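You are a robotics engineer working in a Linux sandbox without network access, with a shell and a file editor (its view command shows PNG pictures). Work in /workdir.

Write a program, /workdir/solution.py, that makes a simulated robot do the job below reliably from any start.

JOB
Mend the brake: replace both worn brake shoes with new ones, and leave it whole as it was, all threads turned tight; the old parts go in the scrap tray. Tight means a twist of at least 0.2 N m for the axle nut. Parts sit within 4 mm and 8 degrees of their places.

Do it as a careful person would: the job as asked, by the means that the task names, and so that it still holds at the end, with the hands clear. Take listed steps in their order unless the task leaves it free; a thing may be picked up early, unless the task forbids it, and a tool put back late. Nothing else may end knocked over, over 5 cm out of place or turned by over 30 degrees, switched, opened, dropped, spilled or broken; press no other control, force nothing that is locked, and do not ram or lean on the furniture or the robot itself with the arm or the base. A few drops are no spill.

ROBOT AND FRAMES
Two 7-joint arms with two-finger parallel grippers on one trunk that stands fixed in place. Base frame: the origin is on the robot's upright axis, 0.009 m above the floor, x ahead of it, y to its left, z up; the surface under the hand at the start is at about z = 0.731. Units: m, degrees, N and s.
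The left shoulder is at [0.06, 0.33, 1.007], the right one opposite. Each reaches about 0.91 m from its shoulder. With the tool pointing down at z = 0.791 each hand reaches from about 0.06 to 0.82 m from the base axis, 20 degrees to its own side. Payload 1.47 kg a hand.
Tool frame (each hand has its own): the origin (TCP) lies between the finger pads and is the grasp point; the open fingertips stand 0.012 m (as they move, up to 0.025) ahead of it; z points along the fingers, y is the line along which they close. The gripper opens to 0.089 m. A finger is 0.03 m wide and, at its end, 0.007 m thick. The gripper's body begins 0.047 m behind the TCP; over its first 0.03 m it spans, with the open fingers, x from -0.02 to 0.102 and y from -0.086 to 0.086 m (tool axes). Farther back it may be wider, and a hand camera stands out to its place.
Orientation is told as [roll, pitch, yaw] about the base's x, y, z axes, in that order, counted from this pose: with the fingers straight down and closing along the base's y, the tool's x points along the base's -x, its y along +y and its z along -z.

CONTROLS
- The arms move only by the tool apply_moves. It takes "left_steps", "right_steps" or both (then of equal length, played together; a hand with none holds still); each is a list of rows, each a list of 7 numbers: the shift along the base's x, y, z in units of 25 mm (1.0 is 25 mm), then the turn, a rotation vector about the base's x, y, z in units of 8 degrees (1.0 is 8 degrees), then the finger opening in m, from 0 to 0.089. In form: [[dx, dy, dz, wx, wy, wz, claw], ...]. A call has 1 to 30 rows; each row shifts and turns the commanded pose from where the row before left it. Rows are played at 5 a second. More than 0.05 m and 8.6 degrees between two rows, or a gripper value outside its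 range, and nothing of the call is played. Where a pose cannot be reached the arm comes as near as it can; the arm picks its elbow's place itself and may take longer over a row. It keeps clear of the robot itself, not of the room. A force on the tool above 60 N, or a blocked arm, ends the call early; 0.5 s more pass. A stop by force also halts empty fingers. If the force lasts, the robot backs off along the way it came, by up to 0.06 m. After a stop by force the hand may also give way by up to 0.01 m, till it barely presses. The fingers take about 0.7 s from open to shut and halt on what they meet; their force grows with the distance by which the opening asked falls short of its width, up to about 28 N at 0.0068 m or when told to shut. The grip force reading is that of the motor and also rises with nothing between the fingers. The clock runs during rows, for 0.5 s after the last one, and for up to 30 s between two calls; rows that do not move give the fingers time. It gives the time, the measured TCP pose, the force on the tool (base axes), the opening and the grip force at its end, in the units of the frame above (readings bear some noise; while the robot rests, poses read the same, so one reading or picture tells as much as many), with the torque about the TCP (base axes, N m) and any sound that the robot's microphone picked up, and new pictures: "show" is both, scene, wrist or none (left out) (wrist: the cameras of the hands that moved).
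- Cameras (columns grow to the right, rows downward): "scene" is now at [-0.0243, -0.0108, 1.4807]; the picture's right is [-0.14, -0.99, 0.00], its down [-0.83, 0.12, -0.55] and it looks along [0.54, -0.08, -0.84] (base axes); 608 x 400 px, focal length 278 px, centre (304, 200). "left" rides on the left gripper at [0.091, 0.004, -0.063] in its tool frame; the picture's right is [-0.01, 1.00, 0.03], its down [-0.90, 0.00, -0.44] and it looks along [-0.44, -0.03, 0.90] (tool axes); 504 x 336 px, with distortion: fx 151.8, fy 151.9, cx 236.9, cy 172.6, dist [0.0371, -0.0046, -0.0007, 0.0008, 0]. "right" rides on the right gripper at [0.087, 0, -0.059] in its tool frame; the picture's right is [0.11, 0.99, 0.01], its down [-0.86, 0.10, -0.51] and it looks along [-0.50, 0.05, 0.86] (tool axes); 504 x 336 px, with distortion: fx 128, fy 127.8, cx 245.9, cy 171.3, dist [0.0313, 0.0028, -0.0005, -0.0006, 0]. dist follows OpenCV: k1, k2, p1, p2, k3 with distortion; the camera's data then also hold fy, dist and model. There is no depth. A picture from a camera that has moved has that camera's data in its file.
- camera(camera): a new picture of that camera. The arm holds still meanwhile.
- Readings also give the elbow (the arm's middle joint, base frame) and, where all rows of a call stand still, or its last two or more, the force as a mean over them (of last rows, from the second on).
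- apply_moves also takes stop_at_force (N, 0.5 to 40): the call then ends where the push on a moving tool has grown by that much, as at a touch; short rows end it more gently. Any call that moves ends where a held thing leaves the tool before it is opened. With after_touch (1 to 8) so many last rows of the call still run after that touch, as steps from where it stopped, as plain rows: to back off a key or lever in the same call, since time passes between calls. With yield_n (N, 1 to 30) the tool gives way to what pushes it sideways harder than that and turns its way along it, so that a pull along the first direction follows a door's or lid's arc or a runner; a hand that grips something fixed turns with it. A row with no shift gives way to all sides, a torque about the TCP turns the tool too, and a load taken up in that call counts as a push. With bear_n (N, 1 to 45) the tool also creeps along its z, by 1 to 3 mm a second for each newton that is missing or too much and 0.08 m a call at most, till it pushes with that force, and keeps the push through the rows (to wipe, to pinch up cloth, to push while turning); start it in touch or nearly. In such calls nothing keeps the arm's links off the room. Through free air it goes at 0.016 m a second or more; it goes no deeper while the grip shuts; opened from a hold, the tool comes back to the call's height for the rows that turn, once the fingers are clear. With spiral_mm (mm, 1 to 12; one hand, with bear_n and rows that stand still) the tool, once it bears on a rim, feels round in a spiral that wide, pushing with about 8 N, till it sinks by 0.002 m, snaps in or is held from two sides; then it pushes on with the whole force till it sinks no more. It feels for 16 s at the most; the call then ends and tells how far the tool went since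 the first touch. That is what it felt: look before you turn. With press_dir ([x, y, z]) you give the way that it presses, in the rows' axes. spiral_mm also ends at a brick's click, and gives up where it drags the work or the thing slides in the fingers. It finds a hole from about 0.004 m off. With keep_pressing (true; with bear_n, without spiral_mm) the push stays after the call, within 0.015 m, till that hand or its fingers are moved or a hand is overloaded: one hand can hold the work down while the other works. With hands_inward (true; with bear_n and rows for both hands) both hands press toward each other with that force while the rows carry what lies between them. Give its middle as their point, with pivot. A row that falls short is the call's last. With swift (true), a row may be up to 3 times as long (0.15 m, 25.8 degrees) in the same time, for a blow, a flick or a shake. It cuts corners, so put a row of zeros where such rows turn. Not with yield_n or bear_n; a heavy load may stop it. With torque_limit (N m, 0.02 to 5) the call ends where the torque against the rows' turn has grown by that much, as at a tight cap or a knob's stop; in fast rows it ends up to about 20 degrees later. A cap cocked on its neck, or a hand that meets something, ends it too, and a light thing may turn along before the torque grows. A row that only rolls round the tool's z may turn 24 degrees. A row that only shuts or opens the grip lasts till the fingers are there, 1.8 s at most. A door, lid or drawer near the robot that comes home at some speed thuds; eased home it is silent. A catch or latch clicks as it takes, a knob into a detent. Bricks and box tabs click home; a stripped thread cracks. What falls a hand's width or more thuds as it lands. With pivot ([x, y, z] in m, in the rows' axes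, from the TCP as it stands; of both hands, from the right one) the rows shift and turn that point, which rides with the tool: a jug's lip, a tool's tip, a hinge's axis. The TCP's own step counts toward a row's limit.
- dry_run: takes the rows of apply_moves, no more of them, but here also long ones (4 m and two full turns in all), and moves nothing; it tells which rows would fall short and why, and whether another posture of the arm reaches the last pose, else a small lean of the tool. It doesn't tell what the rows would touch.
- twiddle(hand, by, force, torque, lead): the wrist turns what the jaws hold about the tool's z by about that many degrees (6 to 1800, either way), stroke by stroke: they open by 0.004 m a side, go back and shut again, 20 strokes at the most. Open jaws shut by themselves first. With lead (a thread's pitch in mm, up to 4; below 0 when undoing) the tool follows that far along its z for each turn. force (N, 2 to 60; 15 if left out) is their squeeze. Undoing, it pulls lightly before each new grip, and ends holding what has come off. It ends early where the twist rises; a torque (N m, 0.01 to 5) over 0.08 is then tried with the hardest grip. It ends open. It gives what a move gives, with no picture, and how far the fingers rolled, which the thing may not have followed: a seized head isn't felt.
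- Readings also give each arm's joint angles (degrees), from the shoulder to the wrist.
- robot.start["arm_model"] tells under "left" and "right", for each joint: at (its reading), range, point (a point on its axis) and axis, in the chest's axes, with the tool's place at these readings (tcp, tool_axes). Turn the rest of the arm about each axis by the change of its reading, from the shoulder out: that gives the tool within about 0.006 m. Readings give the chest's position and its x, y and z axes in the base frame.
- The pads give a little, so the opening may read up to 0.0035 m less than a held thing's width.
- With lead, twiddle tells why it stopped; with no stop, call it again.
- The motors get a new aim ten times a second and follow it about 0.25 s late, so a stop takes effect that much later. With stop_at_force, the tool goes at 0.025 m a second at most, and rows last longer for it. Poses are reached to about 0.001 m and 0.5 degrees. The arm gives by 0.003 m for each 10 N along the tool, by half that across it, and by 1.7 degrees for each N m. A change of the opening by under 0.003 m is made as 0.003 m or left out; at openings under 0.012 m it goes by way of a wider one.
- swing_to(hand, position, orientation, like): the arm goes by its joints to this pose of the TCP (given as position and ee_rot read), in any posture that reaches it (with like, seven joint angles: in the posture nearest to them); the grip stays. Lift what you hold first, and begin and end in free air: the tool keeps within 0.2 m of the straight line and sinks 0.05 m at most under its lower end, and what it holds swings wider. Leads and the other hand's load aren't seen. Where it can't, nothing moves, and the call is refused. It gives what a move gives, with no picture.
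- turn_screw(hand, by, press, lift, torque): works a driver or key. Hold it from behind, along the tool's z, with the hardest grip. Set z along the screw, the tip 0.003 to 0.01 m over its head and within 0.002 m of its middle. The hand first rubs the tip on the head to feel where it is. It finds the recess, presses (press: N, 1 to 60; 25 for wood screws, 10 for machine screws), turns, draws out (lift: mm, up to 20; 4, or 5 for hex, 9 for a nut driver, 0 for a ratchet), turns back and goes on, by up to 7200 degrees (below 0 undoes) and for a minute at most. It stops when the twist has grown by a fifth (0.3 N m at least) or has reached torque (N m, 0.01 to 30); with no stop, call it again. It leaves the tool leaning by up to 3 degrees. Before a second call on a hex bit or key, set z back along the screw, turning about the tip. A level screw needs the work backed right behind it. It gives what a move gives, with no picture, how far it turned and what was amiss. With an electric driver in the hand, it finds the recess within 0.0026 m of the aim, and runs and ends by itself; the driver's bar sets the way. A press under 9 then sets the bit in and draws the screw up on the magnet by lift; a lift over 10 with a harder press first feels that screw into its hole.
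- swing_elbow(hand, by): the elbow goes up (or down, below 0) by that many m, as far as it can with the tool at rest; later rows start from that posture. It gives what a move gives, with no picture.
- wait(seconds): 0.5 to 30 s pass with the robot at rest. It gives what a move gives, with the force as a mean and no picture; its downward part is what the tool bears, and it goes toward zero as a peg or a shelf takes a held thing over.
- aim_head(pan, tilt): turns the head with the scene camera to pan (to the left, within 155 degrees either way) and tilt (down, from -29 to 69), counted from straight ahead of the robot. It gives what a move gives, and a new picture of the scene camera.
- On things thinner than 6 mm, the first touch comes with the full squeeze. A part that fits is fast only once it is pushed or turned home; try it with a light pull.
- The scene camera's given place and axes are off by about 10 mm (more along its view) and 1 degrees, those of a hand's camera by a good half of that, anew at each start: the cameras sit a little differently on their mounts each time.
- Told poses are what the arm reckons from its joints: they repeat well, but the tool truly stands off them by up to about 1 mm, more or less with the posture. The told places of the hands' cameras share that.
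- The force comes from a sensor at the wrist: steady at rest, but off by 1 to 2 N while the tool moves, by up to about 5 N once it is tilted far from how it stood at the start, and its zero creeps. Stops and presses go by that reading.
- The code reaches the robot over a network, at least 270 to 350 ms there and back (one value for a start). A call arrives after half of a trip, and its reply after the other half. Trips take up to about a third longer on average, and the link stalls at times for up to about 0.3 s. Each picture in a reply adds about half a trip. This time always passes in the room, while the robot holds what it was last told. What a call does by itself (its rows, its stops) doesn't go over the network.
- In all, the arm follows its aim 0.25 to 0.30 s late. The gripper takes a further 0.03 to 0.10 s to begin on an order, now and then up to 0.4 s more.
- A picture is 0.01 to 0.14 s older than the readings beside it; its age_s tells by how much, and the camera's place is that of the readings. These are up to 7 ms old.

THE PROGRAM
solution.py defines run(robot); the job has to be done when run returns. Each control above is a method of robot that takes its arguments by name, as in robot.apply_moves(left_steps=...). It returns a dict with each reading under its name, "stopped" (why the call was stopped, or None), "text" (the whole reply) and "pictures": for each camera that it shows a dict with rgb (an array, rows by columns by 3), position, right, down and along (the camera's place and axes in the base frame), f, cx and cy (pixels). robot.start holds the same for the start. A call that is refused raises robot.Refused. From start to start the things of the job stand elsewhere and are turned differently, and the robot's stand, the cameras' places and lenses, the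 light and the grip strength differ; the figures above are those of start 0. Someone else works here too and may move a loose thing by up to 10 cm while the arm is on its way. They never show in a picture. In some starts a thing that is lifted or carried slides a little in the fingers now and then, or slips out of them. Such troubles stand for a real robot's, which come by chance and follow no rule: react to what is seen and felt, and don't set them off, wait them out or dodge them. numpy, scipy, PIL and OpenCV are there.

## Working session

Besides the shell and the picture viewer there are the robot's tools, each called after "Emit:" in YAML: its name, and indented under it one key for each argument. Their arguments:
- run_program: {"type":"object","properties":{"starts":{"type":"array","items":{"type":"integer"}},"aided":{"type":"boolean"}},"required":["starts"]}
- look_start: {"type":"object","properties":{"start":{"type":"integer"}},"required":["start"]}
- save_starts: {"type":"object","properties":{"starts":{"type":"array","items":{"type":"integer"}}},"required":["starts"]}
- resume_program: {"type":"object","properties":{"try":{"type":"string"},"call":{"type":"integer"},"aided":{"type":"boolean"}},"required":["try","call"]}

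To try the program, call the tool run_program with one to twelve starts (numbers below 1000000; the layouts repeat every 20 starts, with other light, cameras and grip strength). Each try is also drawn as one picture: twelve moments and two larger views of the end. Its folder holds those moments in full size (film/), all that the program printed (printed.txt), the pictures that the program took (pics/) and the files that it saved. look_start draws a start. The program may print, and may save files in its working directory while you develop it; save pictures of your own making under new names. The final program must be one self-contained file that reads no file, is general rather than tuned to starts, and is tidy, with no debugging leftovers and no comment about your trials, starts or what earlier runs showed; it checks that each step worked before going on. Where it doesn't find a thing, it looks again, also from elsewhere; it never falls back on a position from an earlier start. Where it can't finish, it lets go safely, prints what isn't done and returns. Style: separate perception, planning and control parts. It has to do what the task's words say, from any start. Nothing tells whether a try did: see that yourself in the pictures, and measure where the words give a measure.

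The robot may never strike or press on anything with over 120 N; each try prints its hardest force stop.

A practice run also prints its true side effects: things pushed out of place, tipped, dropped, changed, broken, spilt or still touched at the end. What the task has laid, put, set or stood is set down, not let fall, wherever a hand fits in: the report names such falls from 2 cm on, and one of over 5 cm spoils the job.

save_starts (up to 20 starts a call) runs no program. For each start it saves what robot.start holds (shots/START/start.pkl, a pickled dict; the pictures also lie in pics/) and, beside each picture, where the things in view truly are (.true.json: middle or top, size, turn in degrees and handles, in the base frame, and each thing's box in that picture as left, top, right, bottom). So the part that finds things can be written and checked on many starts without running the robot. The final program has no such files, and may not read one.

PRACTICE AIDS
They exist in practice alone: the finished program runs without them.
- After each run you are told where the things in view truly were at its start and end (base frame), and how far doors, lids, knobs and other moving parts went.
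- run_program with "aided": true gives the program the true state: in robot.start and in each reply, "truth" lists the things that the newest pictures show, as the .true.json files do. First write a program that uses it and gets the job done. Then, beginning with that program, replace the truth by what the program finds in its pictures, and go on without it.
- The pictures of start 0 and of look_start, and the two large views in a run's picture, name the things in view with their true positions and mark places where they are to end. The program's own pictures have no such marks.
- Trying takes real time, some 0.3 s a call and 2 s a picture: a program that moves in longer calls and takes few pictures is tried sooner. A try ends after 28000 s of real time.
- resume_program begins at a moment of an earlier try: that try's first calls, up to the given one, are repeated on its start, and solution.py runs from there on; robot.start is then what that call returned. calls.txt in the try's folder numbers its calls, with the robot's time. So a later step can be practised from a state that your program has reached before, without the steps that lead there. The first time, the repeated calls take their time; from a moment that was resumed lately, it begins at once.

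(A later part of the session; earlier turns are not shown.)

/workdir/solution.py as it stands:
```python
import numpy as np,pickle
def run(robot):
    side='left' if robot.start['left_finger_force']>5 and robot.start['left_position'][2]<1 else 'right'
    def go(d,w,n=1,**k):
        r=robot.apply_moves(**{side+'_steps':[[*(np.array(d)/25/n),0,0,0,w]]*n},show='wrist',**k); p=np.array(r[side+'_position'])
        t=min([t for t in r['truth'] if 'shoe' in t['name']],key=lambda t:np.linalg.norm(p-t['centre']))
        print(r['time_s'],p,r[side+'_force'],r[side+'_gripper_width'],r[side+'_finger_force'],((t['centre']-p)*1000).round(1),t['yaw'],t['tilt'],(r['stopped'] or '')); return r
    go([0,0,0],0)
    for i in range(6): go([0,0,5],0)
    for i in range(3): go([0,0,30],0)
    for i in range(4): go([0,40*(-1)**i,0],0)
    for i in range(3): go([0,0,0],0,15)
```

```bash
cd /workdir && cat dev/src/30_scene.py
```

```text
# ======================================================================================
# Perception: the bench and the things on it
# ======================================================================================

BENCH_HEIGHT = 0.735  # a first guess; the hand cameras measure it
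CRUISE = 0.17         # the TCP's height over the bench at which a hand passes over all that stands on it


class Bench:
    """A map in the brake's frame: where the bench is, and how high unknown things may stand on it."""

    CELL = 0.0025
    CORNER, SIZE = np.array([-0.5, -0.35]), (440, 270)
    LEVELS = np.arange(0, 0.2, 0.005)

    def __init__(self, frame):
        self.frame = frame
        cells = np.stack(np.meshgrid(*map(np.arange, self.SIZE)), -1)
        self.ground = transform(frame, np.insert(self.CORNER + cells * self.CELL, 2, 0, 2))
        self.top = np.zeros(cells.shape[:2], bool)
        self.heights = np.zeros(cells.shape[:2], np.float32)

    def cells(self, points):
        """The columns and rows under these points, and the points' heights."""
        local = transform(inv(self.frame), points)
        return (local[..., :2] - self.CORNER) / self.CELL, local[..., 2]

    def inside(self, points):
        """How far these points lie from the bench's edges."""
        distances = cv2.distanceTransform(np.uint8(self.top), cv2.DIST_L2, 5) * self.CELL
        columns, rows = np.clip(np.rint(self.cells(points)[0]).astype(int), 0, np.array(self.SIZE) - 1).T
        return distances[rows, columns]

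    def _read(self, view, metal, known):
        """Masks of the cells where a view shows wood grain, the wood's colour, a known thing, anything."""
        pixels = view.project(self.ground)
        seen, tints = view.sees(pixels), sample(view.tints, pixels)
        explained = seen & (sample(cv2.dilate(view.mask(known), np.ones((5, 5))), pixels) > 0)
        light = np.log(blurred(sample(view.image, pixels).mean(2), 0.8) + 8)
        across, along = (np.sqrt(blurred(slope ** 2, 1.6)) for slope in np.gradient(light))
        grain = seen & ~explained & (across > 2 * along) & (across < 0.06)
        grey = view.tints[view.mask(metal) > view.finger_mask]
        if not grain.any() or not len(grey):
            return [np.zeros_like(seen)] * 4
        wood = np.median(tints[grain], 0)
        contrast = wood - np.median(grey, 0)
        depth = (tints - wood) @ contrast / (contrast @ contrast)
        stray = norm(tints - wood - depth[..., None] * contrast, axis=2)
        wooden = seen & ~explained & (depth > -0.35) & (depth < 0.9) & (stray < 0.025 + 0.1 * norm(contrast))
        grain = without_specks(grain & wooden, 5)
        _, patches = cv2.connectedComponents(without_specks(wooden, 3).astype(np.uint8))
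        return grain, np.isin(patches, patches[grain]), explained, seen

    def survey(self, views, metal, known):
        grain, wooden, explained, seen = np.swapaxes([self._read(view, metal, known) for view in views], 0, 1)
        rows, columns = np.nonzero(grain.sum(0) > 1)
        if len(rows) < 2000:
            raise Trouble("the bench top is not to be seen")
        self.top[:] = False
        self.top[int(np.percentile(rows, 0.5)) - 3:, int(np.percentile(columns, 0.5)) - 3:columns.max()] = True
        foreign = (seen & ~explained).any(0) | ~seen.any(0)
        filled = without_specks(self.top & foreign & ~wooden.any(0), 9)
        self.heights[:] = 0
        for level in self.LEVELS:
            for view, clear in zip(views, wooden):
                under, height = self.cells(view.pose[:3, 3])
                shrink = max(0.01, 1 - level / height)
                toward_eye = np.c_[shrink * np.eye(2), (1 - shrink) * under]
                filled &= cv2.warpAffine(clear.astype(np.uint8), toward_eye, self.SIZE) == 0
            self.heights[filled] = level + self.LEVELS[1]

    def find_tray(self, view):
        """The tray as a view from above shows it: the most vividly orange patch, if that has its shape."""
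        pixels = view.project(self.ground + UP * TRAY.prisms[0].top * MM)
        seen = view.sees(pixels)
        orange = sample(view.tints[..., 0] - view.tints[..., 2], pixels) * seen
        inside = cv2.blur(orange, (50, 50))
        core = np.unravel_index(inside.argmax(), inside.shape)
        patch = orange > 0.4 * inside.max() + 0.6 * np.percentile(orange[seen], 60)
        _, patches = cv2.connectedComponents(without_specks(patch, 3).astype(np.uint8))
        patch = np.argwhere(patches == patches[core])[:, ::-1].astype(np.float32)
        middle, sides, angle = cv2.minAreaRect(patch)
        scale = np.r_[np.sort(sides)[::-1] * self.CELL / MM / np.ptp(TRAY.prisms[0].outline, axis=0), 1]
        if abs(scale - 1).max() > 0.18 or len(patch) < 0.8 * np.prod(sides):
            return None
        place = shift(*self.CORNER + np.array(middle) * self.CELL) @ turn(z=angle + 90 * (sides[0] < sides[1]))
        return Body(TRAY, self.frame @ place, scale)


class Room:
    """Tells how far points are, sideways, from anything that reaches up to them."""

    def __init__(self, bench, bodies, floor):
        self.bench = bench
        heights = bench.heights
        for body in bodies:
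            for prism in body.shape.prisms:
                loops = [bench.cells(transform(body.placing, np.insert(loop, 2, prism.top, 1))) for loop in prism.loops]
                corners = [np.rint(cells).astype(np.int32) for cells, _ in loops]
                heights = np.maximum(heights, cv2.fillPoly(np.zeros_like(heights), corners, loops[0][1].max()))
        self.distances = bench.CELL * np.array([
            cv2.distanceTransform(np.uint8(heights <= max(level - 0.005, floor + MM)), cv2.DIST_L2, 5) - 1
            for level in bench.LEVELS])

    def beside(self, points):
        """The least distance for each row of points."""
        cells, heights = self.bench.cells(points)
        cells = np.clip(np.rint(cells).astype(int), 0, np.array(self.bench.SIZE) - 1)
        levels = np.searchsorted(self.bench.LEVELS[1:], heights)
        return self.distances[levels, cells[..., 1], cells[..., 0]].min(-1)


@dataclass(eq=False)
class Part(Body):
    """A loose part of the brake."""
    name: str = ""
    level: float = 0.0  # the height of its foot in the brake (mm)
    entry: float = 0.0  # the height of its foot where it meets its pin, its holes or the axle (mm)
    period: int = 360   # it looks the same after this turn
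    side: int = 0       # of a shoe: 1 for the right seat, -1 for the left
    lying: np.ndarray = field(default_factory=lambda: np.eye(4))  # how it rests on a level surface

    @property
    def footprint(self):
        points = self.shape.rims[:, 0] * (1, 1, 0)
        _, sparse = np.unique(np.rint(points / 8), axis=0, return_index=True)
        return points[sparse] * self.scale * MM


SEEN = 0.3                                # the agreement from which a thing counts as found
LEVEL_SPREAD = (3, 3, 0.2, 0.1, 0.1, 5)   # how a thing that lies flat may be off


def spot_brake(view):
    """The closed brake in a picture of the head camera, roughly, or None."""
    eye, along = view.pose[:3, 3], view.pose[:3, 2]
    brake = Body(CLOSED_BRAKE, shift(*eye + along * (BENCH_HEIGHT - eye[2]) / along[2]) @ turn(z=-90), 0.965)
    poses = search(brake, spun(brake, brake.pose, range(-40, 41, 10)), [view], 0.38, 0.003)
    score, brake.pose = best_fit(brake, poses, [view], [], LEVEL_SPREAD)
    return brake if score > 0.8 * SEEN else None


def calibrate(camera, views, brake, first):
    """Correct a hand camera's place, together with the place and the size of the closed brake."""
    align_with_fingers(camera, views)
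    if first:
        poses = [search(brake, spun(brake, shift(z=rise) @ brake.pose, range(-15, 16, 5)), views[:3], 0.059, 0.002, 1)[0]
                 for rise in (-0.016, -0.008, 0, 0.008, 0.016)]
        _, brake.pose = best_fit(brake, poses, views, [], (4, 4, 6, 0.001, 0.001, 3), (4, 2))
        brake.pose = shift(*brake.pose[:3, 3]) @ turn(z=bearing(brake.pose[:3, 0]))
    pose, scale, correction = brake.pose, brake.scale, camera.correction

    def arrange(numbers):
        camera.correction = correction @ nudge(numbers[:6])
        brake.pose, brake.scale = pose @ nudge([*numbers[6:9], 0, 0, numbers[9]]), scale + numbers[10]

    def outlines():
        return [Outline(view, brake) for view in views]

    spread = (3, 3, 5, 2, 0.03) if first else (1, 1, 0.5, 0.2, 0.001)
    adjust(lambda: outlines() + finger_outlines(views), arrange, (3, 3, 4, 0.7, 0.7, 0.7, *spread), (3, 1.5, 1))
    if agreement(outlines()) < SEEN:
        raise Trouble(f"the {camera.name} hand's camera does not show the brake clearly")


class Scene:
    """What is known of the brake, its parts, the tray and the bench."""

    def __init__(self, brake):
        self.frame, self.scale = brake.pose, brake.scale
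        self.cruise = self.frame[2, 3] + CRUISE
        self.bench = Bench(self.frame)
        self.stand = Body(STAND, self.frame, self.scale)
        self.tray = None
        self.nut = self._seated(NUT, "axle nut", NUT_LEVEL, AXLE_TOP, period=60)
        self.washer = self._seated(WASHER, "washer", WASHER_LEVEL, AXLE_TOP, period=30)
        self.drum = self._seated(DRUM, "drum", DRUM_LEVEL, AXLE_TOP, period=90)
        self.spring = self._seated(SPRING, "return spring", SPRING_LEVEL, SPRING_LEVEL + 7.5,
                                   lying=shift(z=-4.4 * MM * self.scale) @ turn(x=-6.5))
        self.worn_shoes = self.shoes(WORN_SHOES, "worn")
        self.new_shoes = []

    def _seated(self, shape, name, level, entry, **traits):
        part = Part(shape, None, self.scale, name, level, entry, **traits)
        return replace(part, pose=self.seat(part))

    def shoes(self, shapes, age):
        return [self._seated(shape, f"{age} {name} shoe", SHOE_LEVEL, SHOE_LEVEL + 20, side=side)
                for shape, name, side in zip(shapes, ("right", "left"), (1, -1))]

    @property
    def parts(self):
        return [self.nut, self.washer, self.drum, self.spring, *self.worn_shoes, *self.new_shoes]

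    @property
    def bodies(self):
        return [body for body in (self.stand, self.tray, *self.parts) if body]

    def seat(self, part):
        return self.stand.pose @ shift(z=part.level * MM * self.scale)

    def on_brake(self, poses):
        place = (inv(self.frame) @ poses)[..., :3, 3]
        return (norm(place[..., :2], axis=-1) < 0.03) & (place[..., 2] > 0.02)

    def room(self, moving, reserved=(), floor=0.0):
        return Room(self.bench, [body for body in (*self.bodies, *reserved) if body is not moving], floor)

    def find_nut(self, views):
        """How the nut sits on the axle."""
        poses = [self.seat(self.nut) @ shift(z=0.002) @ turn(z=yaw) for yaw in range(0, 60, 10)]
        score, self.nut.pose = best_fit(self.nut, poses, views, self.bodies, (0.2, 0.2, 2, 0.1, 0.1, 8))
        return score > SEEN

    def candidates(self, part, views, centre, reach, count):
        """The likeliest poses of a part that lies on the bench about a point, with their agreements."""
        pose = shift(*centre[:2], self.frame[2, 3]) @ shift(*-part.shape.middle[:2]) @ part.lying
        cell = np.clip(part.shape.radius / 15, 0.0012, 0.0025)
        poses = search(part, spun(part, pose, np.arange(0, part.period, 7.5)), views, reach, cell, count)
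        return [best_fit(part, [pose], views, self.bodies, LEVEL_SPREAD) for pose in poses]

    def find_new_shoes(self, views):
        """The likeliest pair of a right and a left shoe on the bench."""
        shoes = self.shoes(NEW_SHOES, "new")
        found = [[(score, replace(shoe, pose=pose))
                  for score, pose in self.candidates(shoe, views, transform(self.frame, (0.15, 0, 0)), 0.3, 5)]
                 for shoe in shoes]
        pairs = [(one + other, [right, left]) for (one, right), (other, left) in itertools.product(*found)
                 if min(one, other) > SEEN and norm(right.middle - left.middle) > 0.035]
        _, self.new_shoes = max(pairs, key=lambda pair: pair[0], default=(0, []))
        return bool(self.new_shoes)

    def confirm(self, part, view):
        """Correct a part's pose by a close view. Tells whether it is where it was thought to be."""
        score, pose = best_fit(part, [part.pose], [view], self.bodies, (2, 2, 0.2, 0.1, 0.1, 4), (4, 2, 1))
        found = score > SEEN and norm(replace(part, pose=pose).middle - part.middle) < 0.006
        if found:
            part.pose = pose
        return found

    def follow(self, part, view):
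        """Correct the pose of a part in the fingers."""
        score, part.pose = best_fit(part, [part.pose], [view], self.bodies, (1.5, 1.5, 1, 2, 2, 2), (4, 2, 1))
        return score > SEEN

    def sight_stand(self, view):
        """Take the stand's place as this arm in this posture sees it."""
        self.stand.pose = self.frame
        refine(self.stand, [view], self.bodies, (0.7, 0.7, 0.1, 0.01, 0.01, 0.2), (2, 1))
```

```bash
cd /workdir && cat dev/src/40_planning.py
```

```text
# ======================================================================================
# Planning: what each arm reaches, how to take a part, and where to put it
# ======================================================================================

def squeeze(margin, least, ample):
    """The cost of a margin: 0 if it is ample, growing to 1 at the least that will do, infinite below that."""
    return np.where(margin < least, np.inf, np.clip((ample - margin) / (ample - least), 0, 1) ** 2)


class Kinematics:
    """Reach and postures of one arm, from the model that the robot tells."""

    def __init__(self, start, side):
        model = start["arm_model"][side]
        chest = shift(*start["chest position"])
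        chest[:3, :3] = np.transpose(start["chest axes"])
        self.points = transform(chest, model["point"])
        self.axes = np.array(model["axis"]) @ chest[:3, :3].T
        self.readings = np.array(model["at"])
        self.tool = chest @ shift(*model["tcp"])
        self.tool[:3, :3] = chest[:3, :3] @ np.transpose(model["tool_axes"])
        self.shoulder, elbow, wrist = self.points[[1, 3, 5]]
        self.length = norm(elbow - self.shoulder) + norm(wrist - elbow)
        self.wrist = transform(inv(self.tool), wrist)

    def outward(self, pose):
        """The bearing of a pose from the shoulder."""
        return bearing(pose[..., :3, 3] - self.shoulder)

    def radius(self, pose):
        return norm(pose[..., :2, 3] - self.shoulder[:2], axis=-1)

    def roll(self, pose):
        """How far the last joint stands from its middle in the upright posture."""
        return (bearing(pose[..., :3, 0]) - self.outward(pose) + 180) % 360 - 180

    def spare_reach(self, pose):
        x, y, z, _ = (inv(pose) @ np.r_[self.shoulder, 1]).T
        return self.length - np.hypot(np.hypot(x, y) - norm(self.wrist[:2]), z - self.wrist[2])

    def strain(self, pose):
        """0 for an easy pose, more near the limits of the arm, infinite beyond them."""
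        return (squeeze(self.spare_reach(pose), 0.004, 0.04) + squeeze(180 - abs(self.roll(pose)), 12, 35)
                + squeeze(self.radius(pose), 0.2, 0.34))

    def within_reach(self, pose):
        """The pose, shifted toward or away from the shoulder as far as it takes to be reached with ease."""
        step = transform(turn(z=self.outward(pose)), (0.01, 0, 0))
        while self.spare_reach(pose) < 0.02 and self.radius(pose) > 0.3:
            pose = shift(*-step) @ pose
        return shift(*step * max(0, 0.24 - self.radius(pose)) / 0.01) @ pose

    def posture(self, pose):
        """Joint angles for a pose, with the elbow up in the plane of the arm."""
        sense = np.sign(self.axes[0, 2])
        joints = np.array([sense * self.outward(pose), 20, 0, 100, 0, 60, -sense * self.roll(pose)], float)
        for _ in range(60):
            moved, columns = np.eye(4), []
            for axis, point, angle in zip(self.axes, self.points, joints - self.readings):
                columns.append((moved[:3, :3] @ axis, transform(moved, point)))
                moved = moved @ shift(*point) @ turn(*axis * angle) @ shift(*-point)
            tool = moved @ self.tool
            slopes = np.array([np.r_[np.cross(axis, tool[:3, 3] - point), axis / 4, (i == 2) / 20]
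                               for i, (axis, point) in enumerate(columns)])
            miss = np.r_[pose[:3, 3] - tool[:3, 3], np.radians(rotation_between(tool, pose)) / 4,
                         -np.radians(joints[2]) / 20]
            step = np.degrees(np.linalg.solve(slopes @ slopes.T + 1e-4 * np.eye(7), slopes @ miss))
            joints += step * min(1, 15 / abs(step).max())
            if abs(step).max() < 0.01:
                break
        return joints

    def rest(self):
        """A pose out of the way of the other arm and of the head's view."""
        x, y, z = self.shoulder
        return shift(x + 0.24, y + np.sign(y) * 0.16, z + 0.09) @ turn(z=-np.sign(y) * 30) @ DOWN

    def route(self, start, end):
        """Poses that lead from one pose to another in arcs about the shoulder, the end included."""
        ends = [(self.outward(pose), self.radius(pose), pose[2, 3], self.roll(pose)) for pose in (start, end)]
        stages = np.linspace(*ends, int(abs(self.radius(end) - self.radius(start)) / 0.15) + 2)[1:-1]
        return [shift(*self.shoulder[:2]) @ turn(z=outward) @ shift(radius, 0, z) @ turn(z=roll) @ leaning(end)
                for outward, radius, z, roll in stages] + [end]


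def leaning(pose):
    """The turn of a tool pose without its heading."""
    return turn(z=-bearing(pose[:3, 0])) @ shift(*-pose[:3, 3]) @ pose


def looking_down(arm, eye):
    """The tool's pose that has its camera look straight down from a place, or from as near it as the arm gets."""
    attitude = turn(z=arm.kinematics.outward(eye)) @ turn(y=-27) @ DOWN
    return arm.kinematics.within_reach(shift(*eye[:3, 3]) @ attitude @ shift(*-arm.camera.bracket[:3, 3]))


@dataclass
class Grip:
    tool: np.ndarray  # the tool's pose in the part's frame
    width: float
    opening: float
    cost: float = 0.0
    fitting: bool = True  # the part can be put on the brake, or taken off it, in this grip

    @cached_property
    def hand(self):
        """Points on the underside of the open hand and its camera, in the part's frame."""
        half, tips = self.opening / 2 / MM, finger_reach(self.width) / MM
        tiers = [(-15, 15, half + 7, tips), (-15, 15, half + 13, tips - 12), (-18, 18, half + 28, tips - 32),
                 (-18, 18, half + 42, tips - 48), (-20, 110, 40, -45)]
        return transform(self.tool, MM * np.array([
            (x, y, z) for back, front, side, z in tiers
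            for x in np.linspace(back, front, (front - back) // 15 + 1) for y in np.linspace(-side, side, 5)]))


def pinch(part, place, heading, width, play, lean=0, **remarks):
    """A grip with the fingertips' lowest edge or corner at a place (mm) of the part's drawing."""
    width *= part.scale * MM
    corner = shift(-0.005) @ turn(y=-lean) @ shift(0.015) if lean else np.eye(4)
    tips = shift(*np.array(place) * part.scale * MM) @ turn(z=heading) @ corner
    return Grip(tips @ shift(z=finger_reach(width)) @ DOWN, width, width + play * MM, **remarks)


def grips(part):
    """The ways to take a part."""
    if part.shape is NUT:
        return [pinch(part, (0, 0, 2), heading, 19, 20) for heading in range(30, 360, 60)]
    if part.shape is WASHER:
        return [pinch(part, (0, 0, 1), heading, 31.8, 15) for heading in range(0, 360, 30)]
    if part.shape is DRUM:
        return [pinch(part, (0, 0, 40), heading, 43.4, 20) for heading in range(0, 360, 30)]
    if part.shape is SPRING:
        return [pinch(part, (0, 0, 10), heading, 58.8, 12) for heading in (90, 270)]
    worn = part.shape in WORN_SHOES
    radius, width, play, lean = (56.7, 4.3, 12, 35) if worn else (58, 7.5, 15, 0)
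    return [pinch(part, (part.side * radius * np.cos(np.radians(angle)), radius * np.sin(np.radians(angle)), 16),
                  90 + part.side * angle + reverse, width, play, lean,
                  cost=(angle / 40) ** 2, fitting=abs(angle) <= 12 and not reverse)
            for angle in range(-48, 37, 12) for reverse in (0, 180)]


@dataclass
class Move:
    cost: float
    arm: "Arm"
    grip: Grip
    goal: np.ndarray
    stopover: bool = False  # the part is only set down here, to be taken anew


class Planner:
    """Chooses the arm, the grip and the place for each move of a part."""

    SWUNG_OUT = 17  # a shoe goes on its pin turned outward, so that the hand clears the axle

    def __init__(self, scene, arms):
        self.scene, self.arms = scene, arms

    def strain(self, arm, tools):
        return arm.kinematics.strain(tools) + arm.kinematics.strain(at_height(tools, self.scene.cruise))

    def _effort(self, arm, grip, poses, room):
        crowding = 2 * squeeze(room.beside(transform(poses, grip.hand)), 0.002, 0.02)
        on_brake = self.scene.on_brake(poses)
        return self.strain(arm, poses @ grip.tool) + np.where(on_brake, 0 if grip.fitting else np.inf, crowding)

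    def _best(self, part, goals, costs, room):
        """The cheapest move of a part to one of these goals; its cost is infinite if there is none."""
        held = [(arm, arm.hold, 0) for arm in self.arms if arm.load is part]
        free = [(arm, grip, grip.cost + self._effort(arm, grip, part.pose[None], room)[0])
                for arm in self.arms for grip in grips(part)]
        moves = [Move(np.inf, None, None, None)]
        for arm, grip, cost in held or free:
            if np.isfinite(cost) and len(goals):
                total = cost + costs + self._effort(arm, grip, goals, room)
                moves.append(Move(total.min(), arm, grip, goals[total.argmin()]))
        return min(moves, key=lambda move: move.cost)

    def _spots(self, part, surface, extent, yaws, room):
        """Free places for a part on a level surface, with their costs."""
        lying = shift(*-part.shape.middle[:2] * part.scale) @ part.lying
        heading = bearing((inv(surface) @ part.pose)[:3, 0])
        places = np.array([surface @ shift(x, y) for x in np.arange(*extent[:2], 0.01)
                           for y in np.arange(*extent[2:], 0.01)])
        poses = np.concatenate([places @ turn(z=heading + yaw) @ lying for yaw in yaws])
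        costs = squeeze(room.beside(transform(poses, part.footprint)), 0.006, 0.04)
        return poses[np.isfinite(costs)], costs[np.isfinite(costs)]

    def _bench_spots(self, part, yaws, room):
        poses, costs = self._spots(part, self.scene.frame, (-0.32, 0.35, -0.25, 0.06), yaws, room)
        middles = transform(poses, part.shape.middle[None] * part.scale)[:, 0]
        radius = part.shape.radius * part.scale
        costs += 2 * squeeze(self.scene.bench.inside(middles), 0.035, radius + 0.03)
        costs += norm(middles - self.scene.frame[:3, 3], axis=1)
        for shoe in self.scene.new_shoes:
            if shoe is not part and not self.scene.on_brake(shoe.pose):
                costs += squeeze(norm(middles - shoe.middle, axis=1) - radius, 0.04, 0.1)
        return poses[np.isfinite(costs)], costs[np.isfinite(costs)]

    def parking(self, part):
        """A move to a free place on the bench that leaves the best place for the drum free."""
        drum, reserved = self.scene.drum, []
        if part is not drum and self.scene.on_brake(drum.pose):
            reserved = [replace(drum, pose=self.parking(drum).goal)]
        room = self.scene.room(part, reserved)
        yaws = range(0, 360, 45) if part.period == 360 else [0]
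        poses, costs = self._bench_spots(part, yaws, room)
        turned = 1 - poses[:, :3, 0] @ part.pose[:3, 0]
        return self._checked(part, self._best(part, poses, costs + turned, room))

    def scrapping(self, part):
        room = self.scene.room(part, floor=TRAY_FLOOR * MM)
        floor = self.scene.tray.pose @ shift(z=TRAY_FLOOR * MM)
        poses, costs = self._spots(part, floor, (-0.06, 0.061, -0.04, 0.041), range(0, 360, 15), room)
        lengthwise = abs(poses[:, :3, 1] @ floor[:3, 0])
        along = transform(inv(floor) @ poses, part.shape.middle[None])[:, 0, 0]
        costs += 2 * lengthwise + squeeze(abs(along), 0, 0.05) * 4
        return self._checked(part, self._best(part, poses, costs, room))

    def landing(self, part):
        """The pose in which a part is put on the brake."""
        pin = np.array([part.side * PIN[0], PIN[1], 0]) * part.scale * MM
        return self.scene.seat(part) @ about(pin, turn(z=part.side * self.SWUNG_OUT))

    def fitting(self, part):
        """A move onto the brake or, if that is much easier, to a place from which there is one."""
        room = self.scene.room(part)
        yaws = [0] if part.shape is DRUM else range(0, 360, part.period)
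        goals = np.array([self.landing(part) @ turn(z=yaw) for yaw in yaws])
        direct = self._best(part, goals, 0, room)
        if direct.cost < 1:
            return direct
        poses, costs = self._bench_spots(part, range(0, 360, 30) if part.period == 360 else [0], room)
        onward = np.min([grip.cost + self._effort(arm, grip, goals, room).min() + self._effort(arm, grip, poses, room)
                         for arm in self.arms for grip in grips(part) if grip.fitting], 0)
        stopover = replace(self._best(part, poses, costs + onward + 0.8, room), stopover=True)
        return self._checked(part, min(direct, stopover, key=lambda move: move.cost))

    @staticmethod
    def _checked(part, move):
        if not np.isfinite(move.cost):
            raise Trouble(f"no hand has the reach and the room to move the {part.name}")
        return move

    def overview(self, arm, x, y):
        """A pose in which the hand's camera looks down on a point of the brake's frame, or from near it."""
        eye = self.scene.frame @ shift(x, min(y, 0.03), 0.3)
        return looking_down(arm, eye)

    def shutting(self, shoe):
        """The arm, and the tool's poses before and after, that push a swung-out shoe against the cam."""
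        options = []
        for arm, heading, lean in itertools.product(self.arms, (90, 270), (0, 20, -20)):
            way = [pose @ pinch(shoe, (shoe.side * radius, 0, 6), heading, 0, 0).tool @ about((0, 0, 0.025), turn(y=lean))
                   for pose, radius in ((shoe.pose, 84), (self.scene.seat(shoe), 64))]
            options.append((self.strain(arm, np.array(way)).sum() + abs(lean) / 20 + (heading == 270) / 2 + arm.resting / 4,
                            arm, way))
        cost, arm, way = min(options, key=lambda option: option[0])
        if not np.isfinite(cost):
            raise Trouble(f"no hand reaches round the {shoe.name}")
        return arm, *way
```

```bash
cd /workdir && cat dev/src/50_control.py dev/src/60_job.py
```

```text
# ======================================================================================
# Control: one arm with its gripper and camera
# ======================================================================================

WIDE = 0.089


class Arm:
    ROW_SHIFT, ROW_TURN, ROWS = 0.025, 8.0, 30

    def __init__(self, robot, side):
        self.robot, self.side = robot, side
        self.kinematics = Kinematics(robot.start, side)
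        self.load, self.hold = None, None  # the part in the fingers, and the grip on it
        self.resting = False
        self._read(robot.start)
        self.aim, self.claw = self.pose, min(self.opening, WIDE)
        self.camera = Camera(side, inv(self.pose) @ told_frame(robot.start["pictures"][side]))

    def _read(self, reply):
        angles = Rotation.from_euler("xyz", reply[f"{self.side}_ee_rot"], degrees=True)
        self.pose = shift(*reply[f"{self.side}_position"]) @ turn(*angles.as_rotvec(degrees=True)) @ turn(y=180)
        self.opening = reply[f"{self.side}_gripper_width"]
        self.force = np.array(reply[f"{self.side}_force"])
        self.stop = reply.get("stopped") or ""
        if self.stop:
            self.aim = self.pose
        if self.load:
            self.load.pose = self.pose @ inv(self.hold.tool)
            if "left the tool" in self.stop or self.opening < self.hold.width - 0.005:
                part, self.load = self.load, None
                raise Setback(f"the {part.name} slipped out of the fingers")

    def _play(self, rows, **options):
        self._read(self.robot.apply_moves(**{f"{self.side}_steps": rows}, **options))

    def look(self):
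        return View(self.robot.camera(camera=self.side)["pictures"][self.side], self.camera, self.opening)

    def grip(self, opening):
        self.claw = float(min(opening, WIDE))
        self._play([[0.0] * 6 + [self.claw]] * 2)

    def move(self, target, step=0.03, touch=None):
        """Go in a straight line, with touch only till that force is felt. Tells whether it got there."""
        way, twist = target[:3, 3] - self.aim[:3, 3], rotation_between(self.aim, target)
        count = int(max(norm(way) / step, norm(twist) / self.ROW_TURN)) + 1
        row = [*(way / count / self.ROW_SHIFT).tolist(), *(twist / count / self.ROW_TURN).tolist(), self.claw]
        self.aim = target
        for done in range(0, count, self.ROWS):
            self._play([row] * min(self.ROWS, count - done), **({"stop_at_force": touch} if touch else {}))
            if self.stop:
                return False
        return True

    def swing(self, target):
        angles = Rotation.from_matrix((target @ turn(y=180))[:3, :3]).as_euler("xyz", degrees=True)
        reply = self.robot.swing_to(hand=self.side, position=target[:3, 3].tolist(), orientation=angles.tolist(),
                                    like=self.kinematics.posture(target).tolist())
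        self.aim, self.resting = target, False
        self._read(reply)
        if self.stop:
            raise Trouble(f"the {self.side} arm was stopped on its way: {self.stop}")

    def rise(self, z):
        if self.aim[2, 3] < z - MM:
            self.move(at_height(self.aim, z))

    def travel(self, target, clear):
        """Go to a pose, or to the place over it at the clear height, without sinking below that."""
        self.rise(clear)
        for pose in self.kinematics.route(self.aim, at_height(target, max(clear, target[2, 3]))):
            self.swing(pose)

    def retire(self, clear):
        if not self.resting:
            self.travel(self.kinematics.rest(), clear)
            self.resting = True

    def take(self, part, grip):
        self.grip(0)
        if abs(self.opening - grip.width) > 0.005:
            raise Setback(f"the fingers did not close on the {part.name}")
        self.load, self.hold = part, grip

    def release(self):
        self.load = None
        self.grip(min(self.hold.opening, self.hold.width + 0.011))

    def twiddle(self, **options):
        """Turn what is between the fingers stroke by stroke. Tells why that stopped, if it did."""
        self._read(self.robot.twiddle(hand=self.side, **options))
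        self.aim, self.claw = self.pose, self.opening
        return self.stop


# ======================================================================================
# The job
# ======================================================================================

PITCH = 1.75      # of the axle's thread (mm)
TIGHT = 0.4       # the twist for the nut (N m)
VIEWPOINTS = {"left": ((-0.22, -0.08), (-0.03, -0.16)), "right": ((0.3, -0.02), (0.13, -0.13))}


class Job:
    ATTEMPTS = 8

    def __init__(self, robot):
        self.robot = robot
        self.arms = [Arm(robot, side) for side in ("left", "right")]
        self.scene = self.planner = None
        self.cruise = BENCH_HEIGHT + CRUISE + 0.01

    def steps(self):
        return [
            ("find the brake, the new shoes and the scrap tray", self.survey),
            ("take off the nut", lambda: self.park(self.scene.nut)),
            ("take off the washer", lambda: self.park(self.scene.washer)),
            ("take off the drum", lambda: self.park(self.scene.drum)),
            ("take off the spring", lambda: self.park(self.scene.spring)),
            ("scrap the right shoe", lambda: self.scrap(self.scene.worn_shoes[0])),
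            ("scrap the left shoe", lambda: self.scrap(self.scene.worn_shoes[1])),
            ("fit the right shoe", lambda: self.fit(self.scene.new_shoes[0])),
            ("fit the left shoe", lambda: self.fit(self.scene.new_shoes[1])),
            ("fit the spring", lambda: self.fit(self.scene.spring)),
            ("fit the drum", lambda: self.fit(self.scene.drum)),
            ("fit the washer", lambda: self.fit(self.scene.washer)),
            ("fit and tighten the nut", lambda: self.fit(self.scene.nut))]

    def send(self, arm, target):
        """Bring an arm to a pose, or over it, with the other arm out of the way."""
        for other in self.arms:
            if other is not arm:
                other.retire(self.cruise)
        arm.travel(target, self.cruise)

    def look_from(self, arm, pose):
        self.send(arm, pose)
        return arm.look()

    # ---- Finding things

    def spot_brake(self):
        for arm in self.arms:
            arm.retire(self.cruise)
        for pan in (0, 25, -25):
            brake = spot_brake(View(self.robot.aim_head(pan=pan, tilt=54)["pictures"]["scene"], Camera("scene")))
            if brake:
                return brake
        raise Trouble("the brake is not to be seen")

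    def survey(self):
        brake = self.spot_brake()
        overviews, close_views = [], []
        for arm in sorted(self.arms, key=lambda arm: arm.kinematics.radius(brake.pose)):
            far = [self.look_from(arm, looking_down(arm, brake.pose @ shift(x, y, 0.3))) for x, y in VIEWPOINTS[arm.side]]
            near = []
            for roll, opening in zip((-135, -45, 45, 135), (0.07, 0.05, 0.035, 0.018)):
                arm.grip(opening)
                pose = shift(*brake.pose[:2, 3], self.cruise) @ turn(z=arm.kinematics.outward(brake.pose) + roll) @ DOWN
                near.append(self.look_from(arm, arm.kinematics.within_reach(pose)))
            calibrate(arm.camera, far + near, brake, first=not overviews)
            overviews, close_views = overviews + far, close_views + near
        scene = self.scene = Scene(brake)
        self.planner, self.cruise = Planner(scene, self.arms), scene.cruise
        if not scene.find_nut(close_views):
            raise Trouble("the axle nut is not to be seen")
        scene.tray = next(filter(None, map(scene.bench.find_tray, overviews)), None)
        if not scene.tray or not scene.find_new_shoes(overviews):
            raise Trouble("the tray or the new shoes are not to be seen")
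        scene.bench.survey(overviews + close_views, [brake], scene.bodies)

    # ---- Taking a part

    def fetch(self, part, move):
        arm, grip = move.arm, move.grip
        arm.grip(grip.opening)
        if not self.scene.confirm(part, self.look_from(arm, part.pose @ grip.tool)):
            raise Setback(f"the {part.name} is not where it was")
        hover = shift(z=0.028)
        arm.move(hover @ part.pose @ grip.tool, step=0.005, touch=8)
        if not self.scene.confirm(part, arm.look()):
            raise Setback(f"the {part.name} is not where it was")
        arm.move(hover @ part.pose @ grip.tool)
        if not arm.move(part.pose @ grip.tool, step=0.003, touch=6) and arm.pose[2, 3] > (part.pose @ grip.tool)[2, 3] + 0.002:
            raise Setback(f"the fingers met something beside the {part.name}")
        if part is self.scene.nut and self.scene.on_brake(part.pose):
            self.unscrew(arm)
        arm.take(part, grip)
        if not arm.move(shift(z=max(0.02, (part.entry - part.level + 6) * MM * self.scene.on_brake(part.pose))) @ arm.aim, step=0.005, touch=25):
            raise Setback(f"the {part.name} does not come free")

    def centre_on_axle(self, arm):
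        upright = turn(z=bearing(arm.pose[:3, 0])) @ DOWN
        arm.move(shift(*self.scene.stand.pose[:2, 3], arm.pose[2, 3]) @ upright)

    def unscrew(self, arm):
        for _ in range(10):
            if "come off" in arm.twiddle(by=-720, force=30, lead=-PITCH * self.scene.scale):
                return
            self.centre_on_axle(arm)
        raise Trouble("the axle nut does not come off")

    # ---- Putting a part down

    def set_down(self, part, move):
        arm = move.arm
        self.follow(arm, self.look_from(arm, at_height(move.goal @ arm.hold.tool, self.carrying_height(arm))))
        target = move.goal @ arm.hold.tool
        arm.move(at_height(target, arm.aim[2, 3]))
        arm.move(shift(z=0.008) @ target, step=0.005, touch=8)
        arm.move(shift(z=-0.005) @ target, step=0.0015, touch=4)
        if arm.pose[2, 3] > target[2, 3] + 0.006:
            raise Setback(f"something is in the way of the {part.name}")
        arm.release()
        part.pose = move.goal
        arm.move(shift(z=0.03) @ arm.aim, step=0.01)
        if not self.scene.confirm(part, arm.look()):
            raise Setback(f"the {part.name} does not lie where it was put")

    def carrying_height(self, arm):
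        return self.cruise + 0.03 * (arm.load is self.scene.drum)

    def follow(self, arm, view):
        if not self.scene.follow(arm.load, view):
            raise Setback(f"the {arm.load.name} has shifted in the fingers")
        arm.hold = replace(arm.hold, tool=inv(arm.load.pose) @ arm.pose)

    def insert(self, part, move):
        arm, scene = move.arm, self.scene
        depth = (part.entry - part.level) * MM * scene.scale
        on_stand = inv(scene.stand.pose) @ move.goal
        self.send(arm, at_height(move.goal @ arm.hold.tool, self.carrying_height(arm)))
        arm.move(shift(z=depth + 0.008) @ move.goal @ arm.hold.tool, step=0.005, touch=8)
        view = arm.look()
        self.follow(arm, view)
        scene.sight_stand(view)
        goal = scene.stand.pose @ on_stand
        for dx, dy in [(0, 0), *arc(0.0012)[::10], *arc(0.0024)[::6]]:
            target = shift(dx, dy) @ goal @ arm.hold.tool
            arm.move(shift(z=depth + 0.004) @ target)
            arm.move(shift(z=-0.004) @ target, step=0.0015, touch=10 if part is scene.drum else 4)
            if part is scene.nut or arm.pose[2, 3] < target[2, 3] + 0.0025:
                break
            arm.move(shift(z=0.003) @ arm.aim)
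        else:
            raise Setback(f"the {part.name} does not go into its place")
        if part is scene.nut:
            arm.load = None
            self.screw_on(arm)
        arm.release()
        part.pose = goal
        arm.move(shift(z=0.03) @ arm.aim, step=0.01)
        if part is not scene.nut and not scene.confirm(part, arm.look()):
            raise Setback(f"the {part.name} does not sit in its place")

    def screw_on(self, arm):
        for _ in range(10):
            stop = arm.twiddle(by=540, force=30, lead=PITCH * self.scene.scale, torque=TIGHT)
            if "torque" in stop or "twist" in stop:
                return
            self.centre_on_axle(arm)
        raise Trouble("the axle nut does not get tight")

    def shut(self, shoe):
        arm, start, end = self.planner.shutting(shoe)
        arm.rise(self.cruise)
        arm.grip(0)
        self.send(arm, start)
        arm.move(start, step=0.005, touch=8)
        arm.move(end, step=0.0015, touch=6)
        arm.move(shift(*0.3 * (start - end)[:3, 3]) @ arm.aim)
        arm.move(shift(z=0.04) @ arm.aim)
        shoe.pose = self.scene.seat(shoe)
        if not self.scene.confirm(shoe, arm.look()):
            raise Trouble(f"the {shoe.name} does not shut")

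    # ---- Whole steps

    def carry(self, part, plan):
        for _ in range(self.ATTEMPTS):
            move = plan(part)
            self.fetch(part, move)
            if self.scene.on_brake(move.goal):
                self.insert(part, move)
            else:
                self.set_down(part, move)
            if not move.stopover:
                return
        raise Trouble(f"the {part.name} could not be moved")

    def park(self, part):
        self.carry(part, self.planner.parking)

    def scrap(self, shoe):
        self.carry(shoe, self.planner.scrapping)

    def fit(self, part):
        self.carry(part, self.planner.fitting)
        if part.side:
            self.shut(part)

    def withdraw(self):
        for arm in self.arms:
            if not arm.load:
                arm.retire(self.cruise)


def run(robot):
    job = Job(robot)
    steps = job.steps()
    try:
        while steps:
            steps[0][1]()
            steps.pop(0)
        print("The brake has its new shoes and is closed tight; the worn shoes lie in the scrap tray.")
    except (Trouble, Setback, robot.Refused) as trouble:
        print(f"Stopped: {trouble}. Not done: {'; '.join(name for name, _ in steps)}.")
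    job.withdraw()
```

```bash
cd /workdir && cat dev/dbg.py dev/build.sh dev/par.sh dev/lib.py dev/data.py; ls runs
```

```text
# ---------------- practice logging ----------------
import pickle, traceback, time as _time
np.set_printoptions(precision=1,suppress=True,linewidth=200)
LOG=[]; STATE={'n':0,'truth':[], 't':0}
TRUE={'axle nut':'axle nut','washer':'axle washer','drum':'ribbed alloy drum','return spring':'horseshoe return spring','worn':'worn brake shoe','new':'new brake shoe'}
def say(*a): print('[%d %.0fs]'%(STATE['n'],STATE['t']),*a)
class Spy:
    def __init__(s,r): s.r=r; s.start=r.start; s.Refused=r.Refused
    def __getattr__(s,k):
        def f(**kw):
            STATE['n']+=1
            r=getattr(s.r,k)(**kw); STATE['t']=r.get('time_s',STATE['t'])
            for name,p in (r.get('pictures') or {}).items():
                STATE['truth']=r.get('truth') or []; job=STATE['job']; arm={a.side:a for a in job.arms}.get(name)
                sc=job.scene
                LOG.append(dict(tag=[x.name for x in traceback.extract_stack() if x.name not in('f','g','<lambda>','run','look','look_from')][-1],n=STATE['n'],cam=name,pic=p,opening=arm and arm.opening,bracket=arm and arm.camera.bracket,truth=r.get('truth'),
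                    load=arm and arm.load and arm.load.name,parts=sc and {q.name:q.pose for q in sc.parts},tray=sc and sc.tray and (sc.tray.pose,sc.tray.scale)))
            if r.get('stopped') or k=='twiddle':
                side=kw.get('hand') or ('left' if 'left_steps' in kw else 'right')
                say('  ',k,side[0],'STOP',(r.get('stopped') or '')[:150 if k=='twiddle' else 24],np.array(r[side+'_position'])*1000,r[side+'_force'],r[side+'_gripper_width'],(r[side+'_ee_rot'],r[side+'_torque']) if k=='twiddle' else '')
            for key in r:
                if 'sound' in key and r[key]: say('   SOUND',r[key])
            return r
        return f
def off(part):
    ts=[t for t in STATE['truth'] if t['name']==(TRUE.get(part.name) or TRUE[part.name.split()[0]])]
    c=transform(part.placing,{'washer':(0,0,2.5),'axle nut':(0,0,5.5),'drum':(0,0,31.2),'return spring':(0,-4.7,8)}.get(part.name) or (part.side*(32 if 'new' in part.name else 30.7),0,12))
    if not ts: return ''
    t=min(ts,key=lambda t:norm(c-t['centre'])); return 'err %s yaw %.0f/%s tilt %s'%((c-t['centre'])*1000,bearing(part.pose[:3,0]),t.get('yaw'),t.get('tilt'))
def trace(cls,name,show):
    f=getattr(cls,name)
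    def g(*a,**k):
        before=a[1].pose if len(a)>1 and isinstance(a[1],Part) else None
        r=f(*a,**k); say(name,show(a,r,before)); return r
    setattr(cls,name,g)
_ag=agreement
def agreement(o): STATE['ag']=_ag(o); return STATE['ag']
def moved(a,r,b): return '%s %s ag %.2f moved %s %s %s'%(a[1].name,r,STATE['ag'],(a[1].middle-replace(a[1],pose=b).middle)*1000,rotation_between(b,a[1].pose),off(a[1]))
for n in ('confirm','follow'): trace(Scene,n,moved)
trace(Scene,'sight_stand',lambda a,r,b:'ag %.2f %s'%(STATE['ag'],(a[0].stand.pose-a[0].frame)[:3,3]*1000))
for n in ('parking','scrapping','fitting'): trace(Planner,n,lambda a,r,b:'== %s %s cost %.1f %s %s'%(a[1].name,r.arm.side,r.cost,'STOPOVER'*r.stopover,(r.goal@r.grip.tool)[:3,3]*1000))
trace(Job,'survey',lambda a,r,b:'%s scale %.3f'%(a[0].scene.frame[:3,3]*1000,a[0].scene.scale))
_init=Job.__init__
def _i(s,r): STATE['job']=s; _init(s,r)
Job.__init__=_i
_si=Setback.__init__
Setback.__init__=lambda s,*a:(say('SETBACK',*a),_si(s,*a))[1]
_run=run
def run(robot):
    try: _run(Spy(robot))
    except Exception: print(traceback.format_exc())
    finally:
        job=STATE['job']
        LOG.append(dict(corr={a.side:a.camera.correction for a in job.arms},frame=job.scene and job.scene.frame,scale=job.scene and job.scene.scale))
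        pickle.dump(LOG,open('log.pkl','wb')); open('trace.txt','w').write('\n'.join(TRACE)+'\n')
TRACE=[]
def say(*a):
    TRACE.append(' '.join(map(str,('[%d %.0fs]'%(STATE['n'],STATE['t']),*a))))
    if a[0]=='SETBACK': print(TRACE[-1])
cd /workdir; cat dev/src/*.py dev/dbg.py > solution.py; python -c "import solution" && echo built
export OMP_NUM_THREADS=1; python $1 0 > /tmp/a0 2>&1 & python $1 1 > /tmp/a1 2>&1; wait; cat /tmp/a0 /tmp/a1
python -c "
import cv2,numpy as np
try: cv2.imwrite('/workdir/dev/m.png',np.hstack([cv2.imread(f'/tmp/m{i}.png') for i in (0,1)]))
except Exception: pass"
import glob,pickle,sys,time
for _f in sorted(glob.glob('/workdir/dev/src/*.py')): exec(compile(open(_f).read(),_f,'exec'),globals())
np.set_printoptions(precision=2,suppress=True,linewidth=170)
def overlay(view,outs,z=4,crop=True,size=None,label='',gam=1.0,pad=12):
    pts=np.vstack([o.pixels() for o in outs]) if outs else np.zeros((0,2))
    H,W=view.image.shape[:2]
    if crop and len(pts):
        c=(pts.min(0)+pts.max(0))/2; h=(pts.max(0)-pts.min(0)).max()/2+pad
        size=size or 500; z=size/(2*h); o0=c-h; wh=(size,size)
    else:
        o0=np.zeros(2); wh=(int(W*z),int(H*z))
        if size: z=size/W; wh=(size,size)
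    M=np.array([[z,0,-o0[0]*z],[0,z,-o0[1]*z]])
    im=cv2.warpAffine(((view.image/255)**gam*255)[:,:,::-1].astype('u1'),M,wh,flags=cv2.INTER_CUBIC)
    for o in outs:
        o.match(1.2)
        for p,b in zip((o.pixels()-o0)*z,o.belief):
            cv2.circle(im,(int(p[0]*16),int(p[1]*16)),14,(0,255,0) if b>0.3 else (255,0,255),-1,cv2.LINE_AA,4)
    cv2.putText(im,label,(3,14),0,0.45,(0,0,0),3); cv2.putText(im,label,(3,14),0,0.45,(0,255,255),1)
    return im
def sheet(ims,nc=3,name='/workdir/dev/m.png'):
    ims=list(ims)
    while len(ims)%nc: ims.append(ims[0]*0)
    cv2.imwrite(name,np.vstack([np.hstack(ims[i:i+nc]) for i in range(0,len(ims),nc)]))
def dims(outs,shape,tols=(3,2,1.2,1.2)):
    """per-loop corrections (dx, dy, offset, foot, top) that best explain the matches"""
    walls=shape.walls; outs=[o for o in outs if o.body.shape is shape and len(o.points)]
    info=[]
    for o in outs:
        best=np.full(len(o.points),1e9); B=np.zeros((len(o.points),3,5*len(walls)))
        for k,(pr,loop) in enumerate(walls):
            s=np.roll(loop,-1,0)-loop; L=norm(s,axis=1); t=s/L[:,None]
            d=o.points[:,None,:2]-loop; a=np.clip((d*t).sum(2),0,L); e=norm(d-a[...,None]*t,axis=2); j=e.argmin(1); e=e.min(1)
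            z=o.points[:,2]; vert=o.tangents[:,2]>0.5
            e=e+np.where(vert,np.maximum(0,np.maximum(pr.foot-z,z-pr.top)),np.minimum(abs(z-pr.foot),abs(z-pr.top)))
            m=e<best-1e-6; best[m]=e[m]; B[m]=0
            B[m,0,5*k]=1; B[m,1,5*k+1]=1; B[m,0,5*k+2]=t[j[m],1]; B[m,1,5*k+2]=-t[j[m],0]
            f=(z[m]-pr.foot)/(pr.top-pr.foot); B[m,2,5*k+3]=1-f; B[m,2,5*k+4]=f
        info.append((o,o.points.copy(),B))
    def arrange(v):
        for o,p,B in info: o.points=p+B@v
    v=adjust(lambda:outs,arrange,np.tile([1,1,2,2,2],len(walls)),tols).reshape(-1,5)
    for k,(pr,loop) in enumerate(walls):
        n=[sum((o.belief*(B[:,2,5*k+j]>0.99)).sum() for o,p,B in info) for j in (3,4)]; N=[sum((B[:,2,5*k+j]>0.99).sum() for o,p,B in info) for j in (3,4)]
        print(k,'c',(loop.max(0)+loop.min(0))/2,'half',np.ptp(loop,axis=0)/2,'| dxy',v[k,:2],'off %.2f'%v[k,2],'foot %.1f (%d/%d) top %.1f (%d/%d)'%(pr.foot+v[k,3],n[0],N[0],pr.top+v[k,4],n[1],N[1]))
from lib import *
import glob,re
def load(folder):
    L=pickle.load(open(folder+'/log.pkl','rb')); cams={}; vs=[]
    for e in L:
        if 'pic' not in e: continue
        c=cams.setdefault(e['cam'],Camera(e['cam'],e['bracket'])); v=View(e['pic'],c,e['opening']); v.tag=e['tag']; v.truth=e['truth']; v.e=e; vs.append(v)
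    return vs,cams
def tr(vs,name):
    out={}
    for v in vs:
        for t in v.truth or []:
            if t['name']==name: out[t.get('tilt',0)>90]=t
    return [out[k] for k in sorted(out)]
SURV={int(re.search(r'start(\d+)',f).group(1)):f for f in glob.glob('/workdir/runs/01[345]_start*')}
def calibrated(s):
    vs,cams=load(SURV[s]); P,sc,C=pickle.load(open(f'/workdir/dev/cache/cal{s}.pkl','rb'))
    for k in cams: cams[k].correction=C[k]
    return vs,Body(CLOSED_BRAKE,P,sc)
def things(s,b):
    P,S,shoes=pickle.load(open(f'/workdir/dev/cache/things{s}.pkl','rb'))
    return [Body(sh,p,b.scale) for sh,p in zip(NEW_SHOES,shoes)]
def draw_bench(B,view,label=''):
    im=sample(view.image,view.project(B.ground))[:,:,::-1].astype('u1').copy()
    col=cv2.applyColorMap(np.clip(B.heights*1270,0,255).astype('u1'),cv2.COLORMAP_TURBO); im[B.heights>0]=col[B.heights>0]; im[~B.top]//=3
    im=im[::-1].copy(); cv2.putText(im,label,(3,20),0,0.7,(0,255,255),2); return im
002_start1
004_start9
005_start9
006_start9
007_start9
008_start9
010_start9
011_start9
012_start9
013_start18
014_start0
014_start1
014_start2
014_start3
014_start4
014_start5
014_start6
014_start7
014_start8
014_start9
015_start10
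015_start11
015_start12
015_start13
015_start14
015_start15
015_start16
015_start17
015_start19
016_start12
017_start0
017_start1
017_start18
017_start2
017_start3
017_start4
017_start5
017_start6
017_start7
017_start8
018_start3
019_start18
020_start1
```

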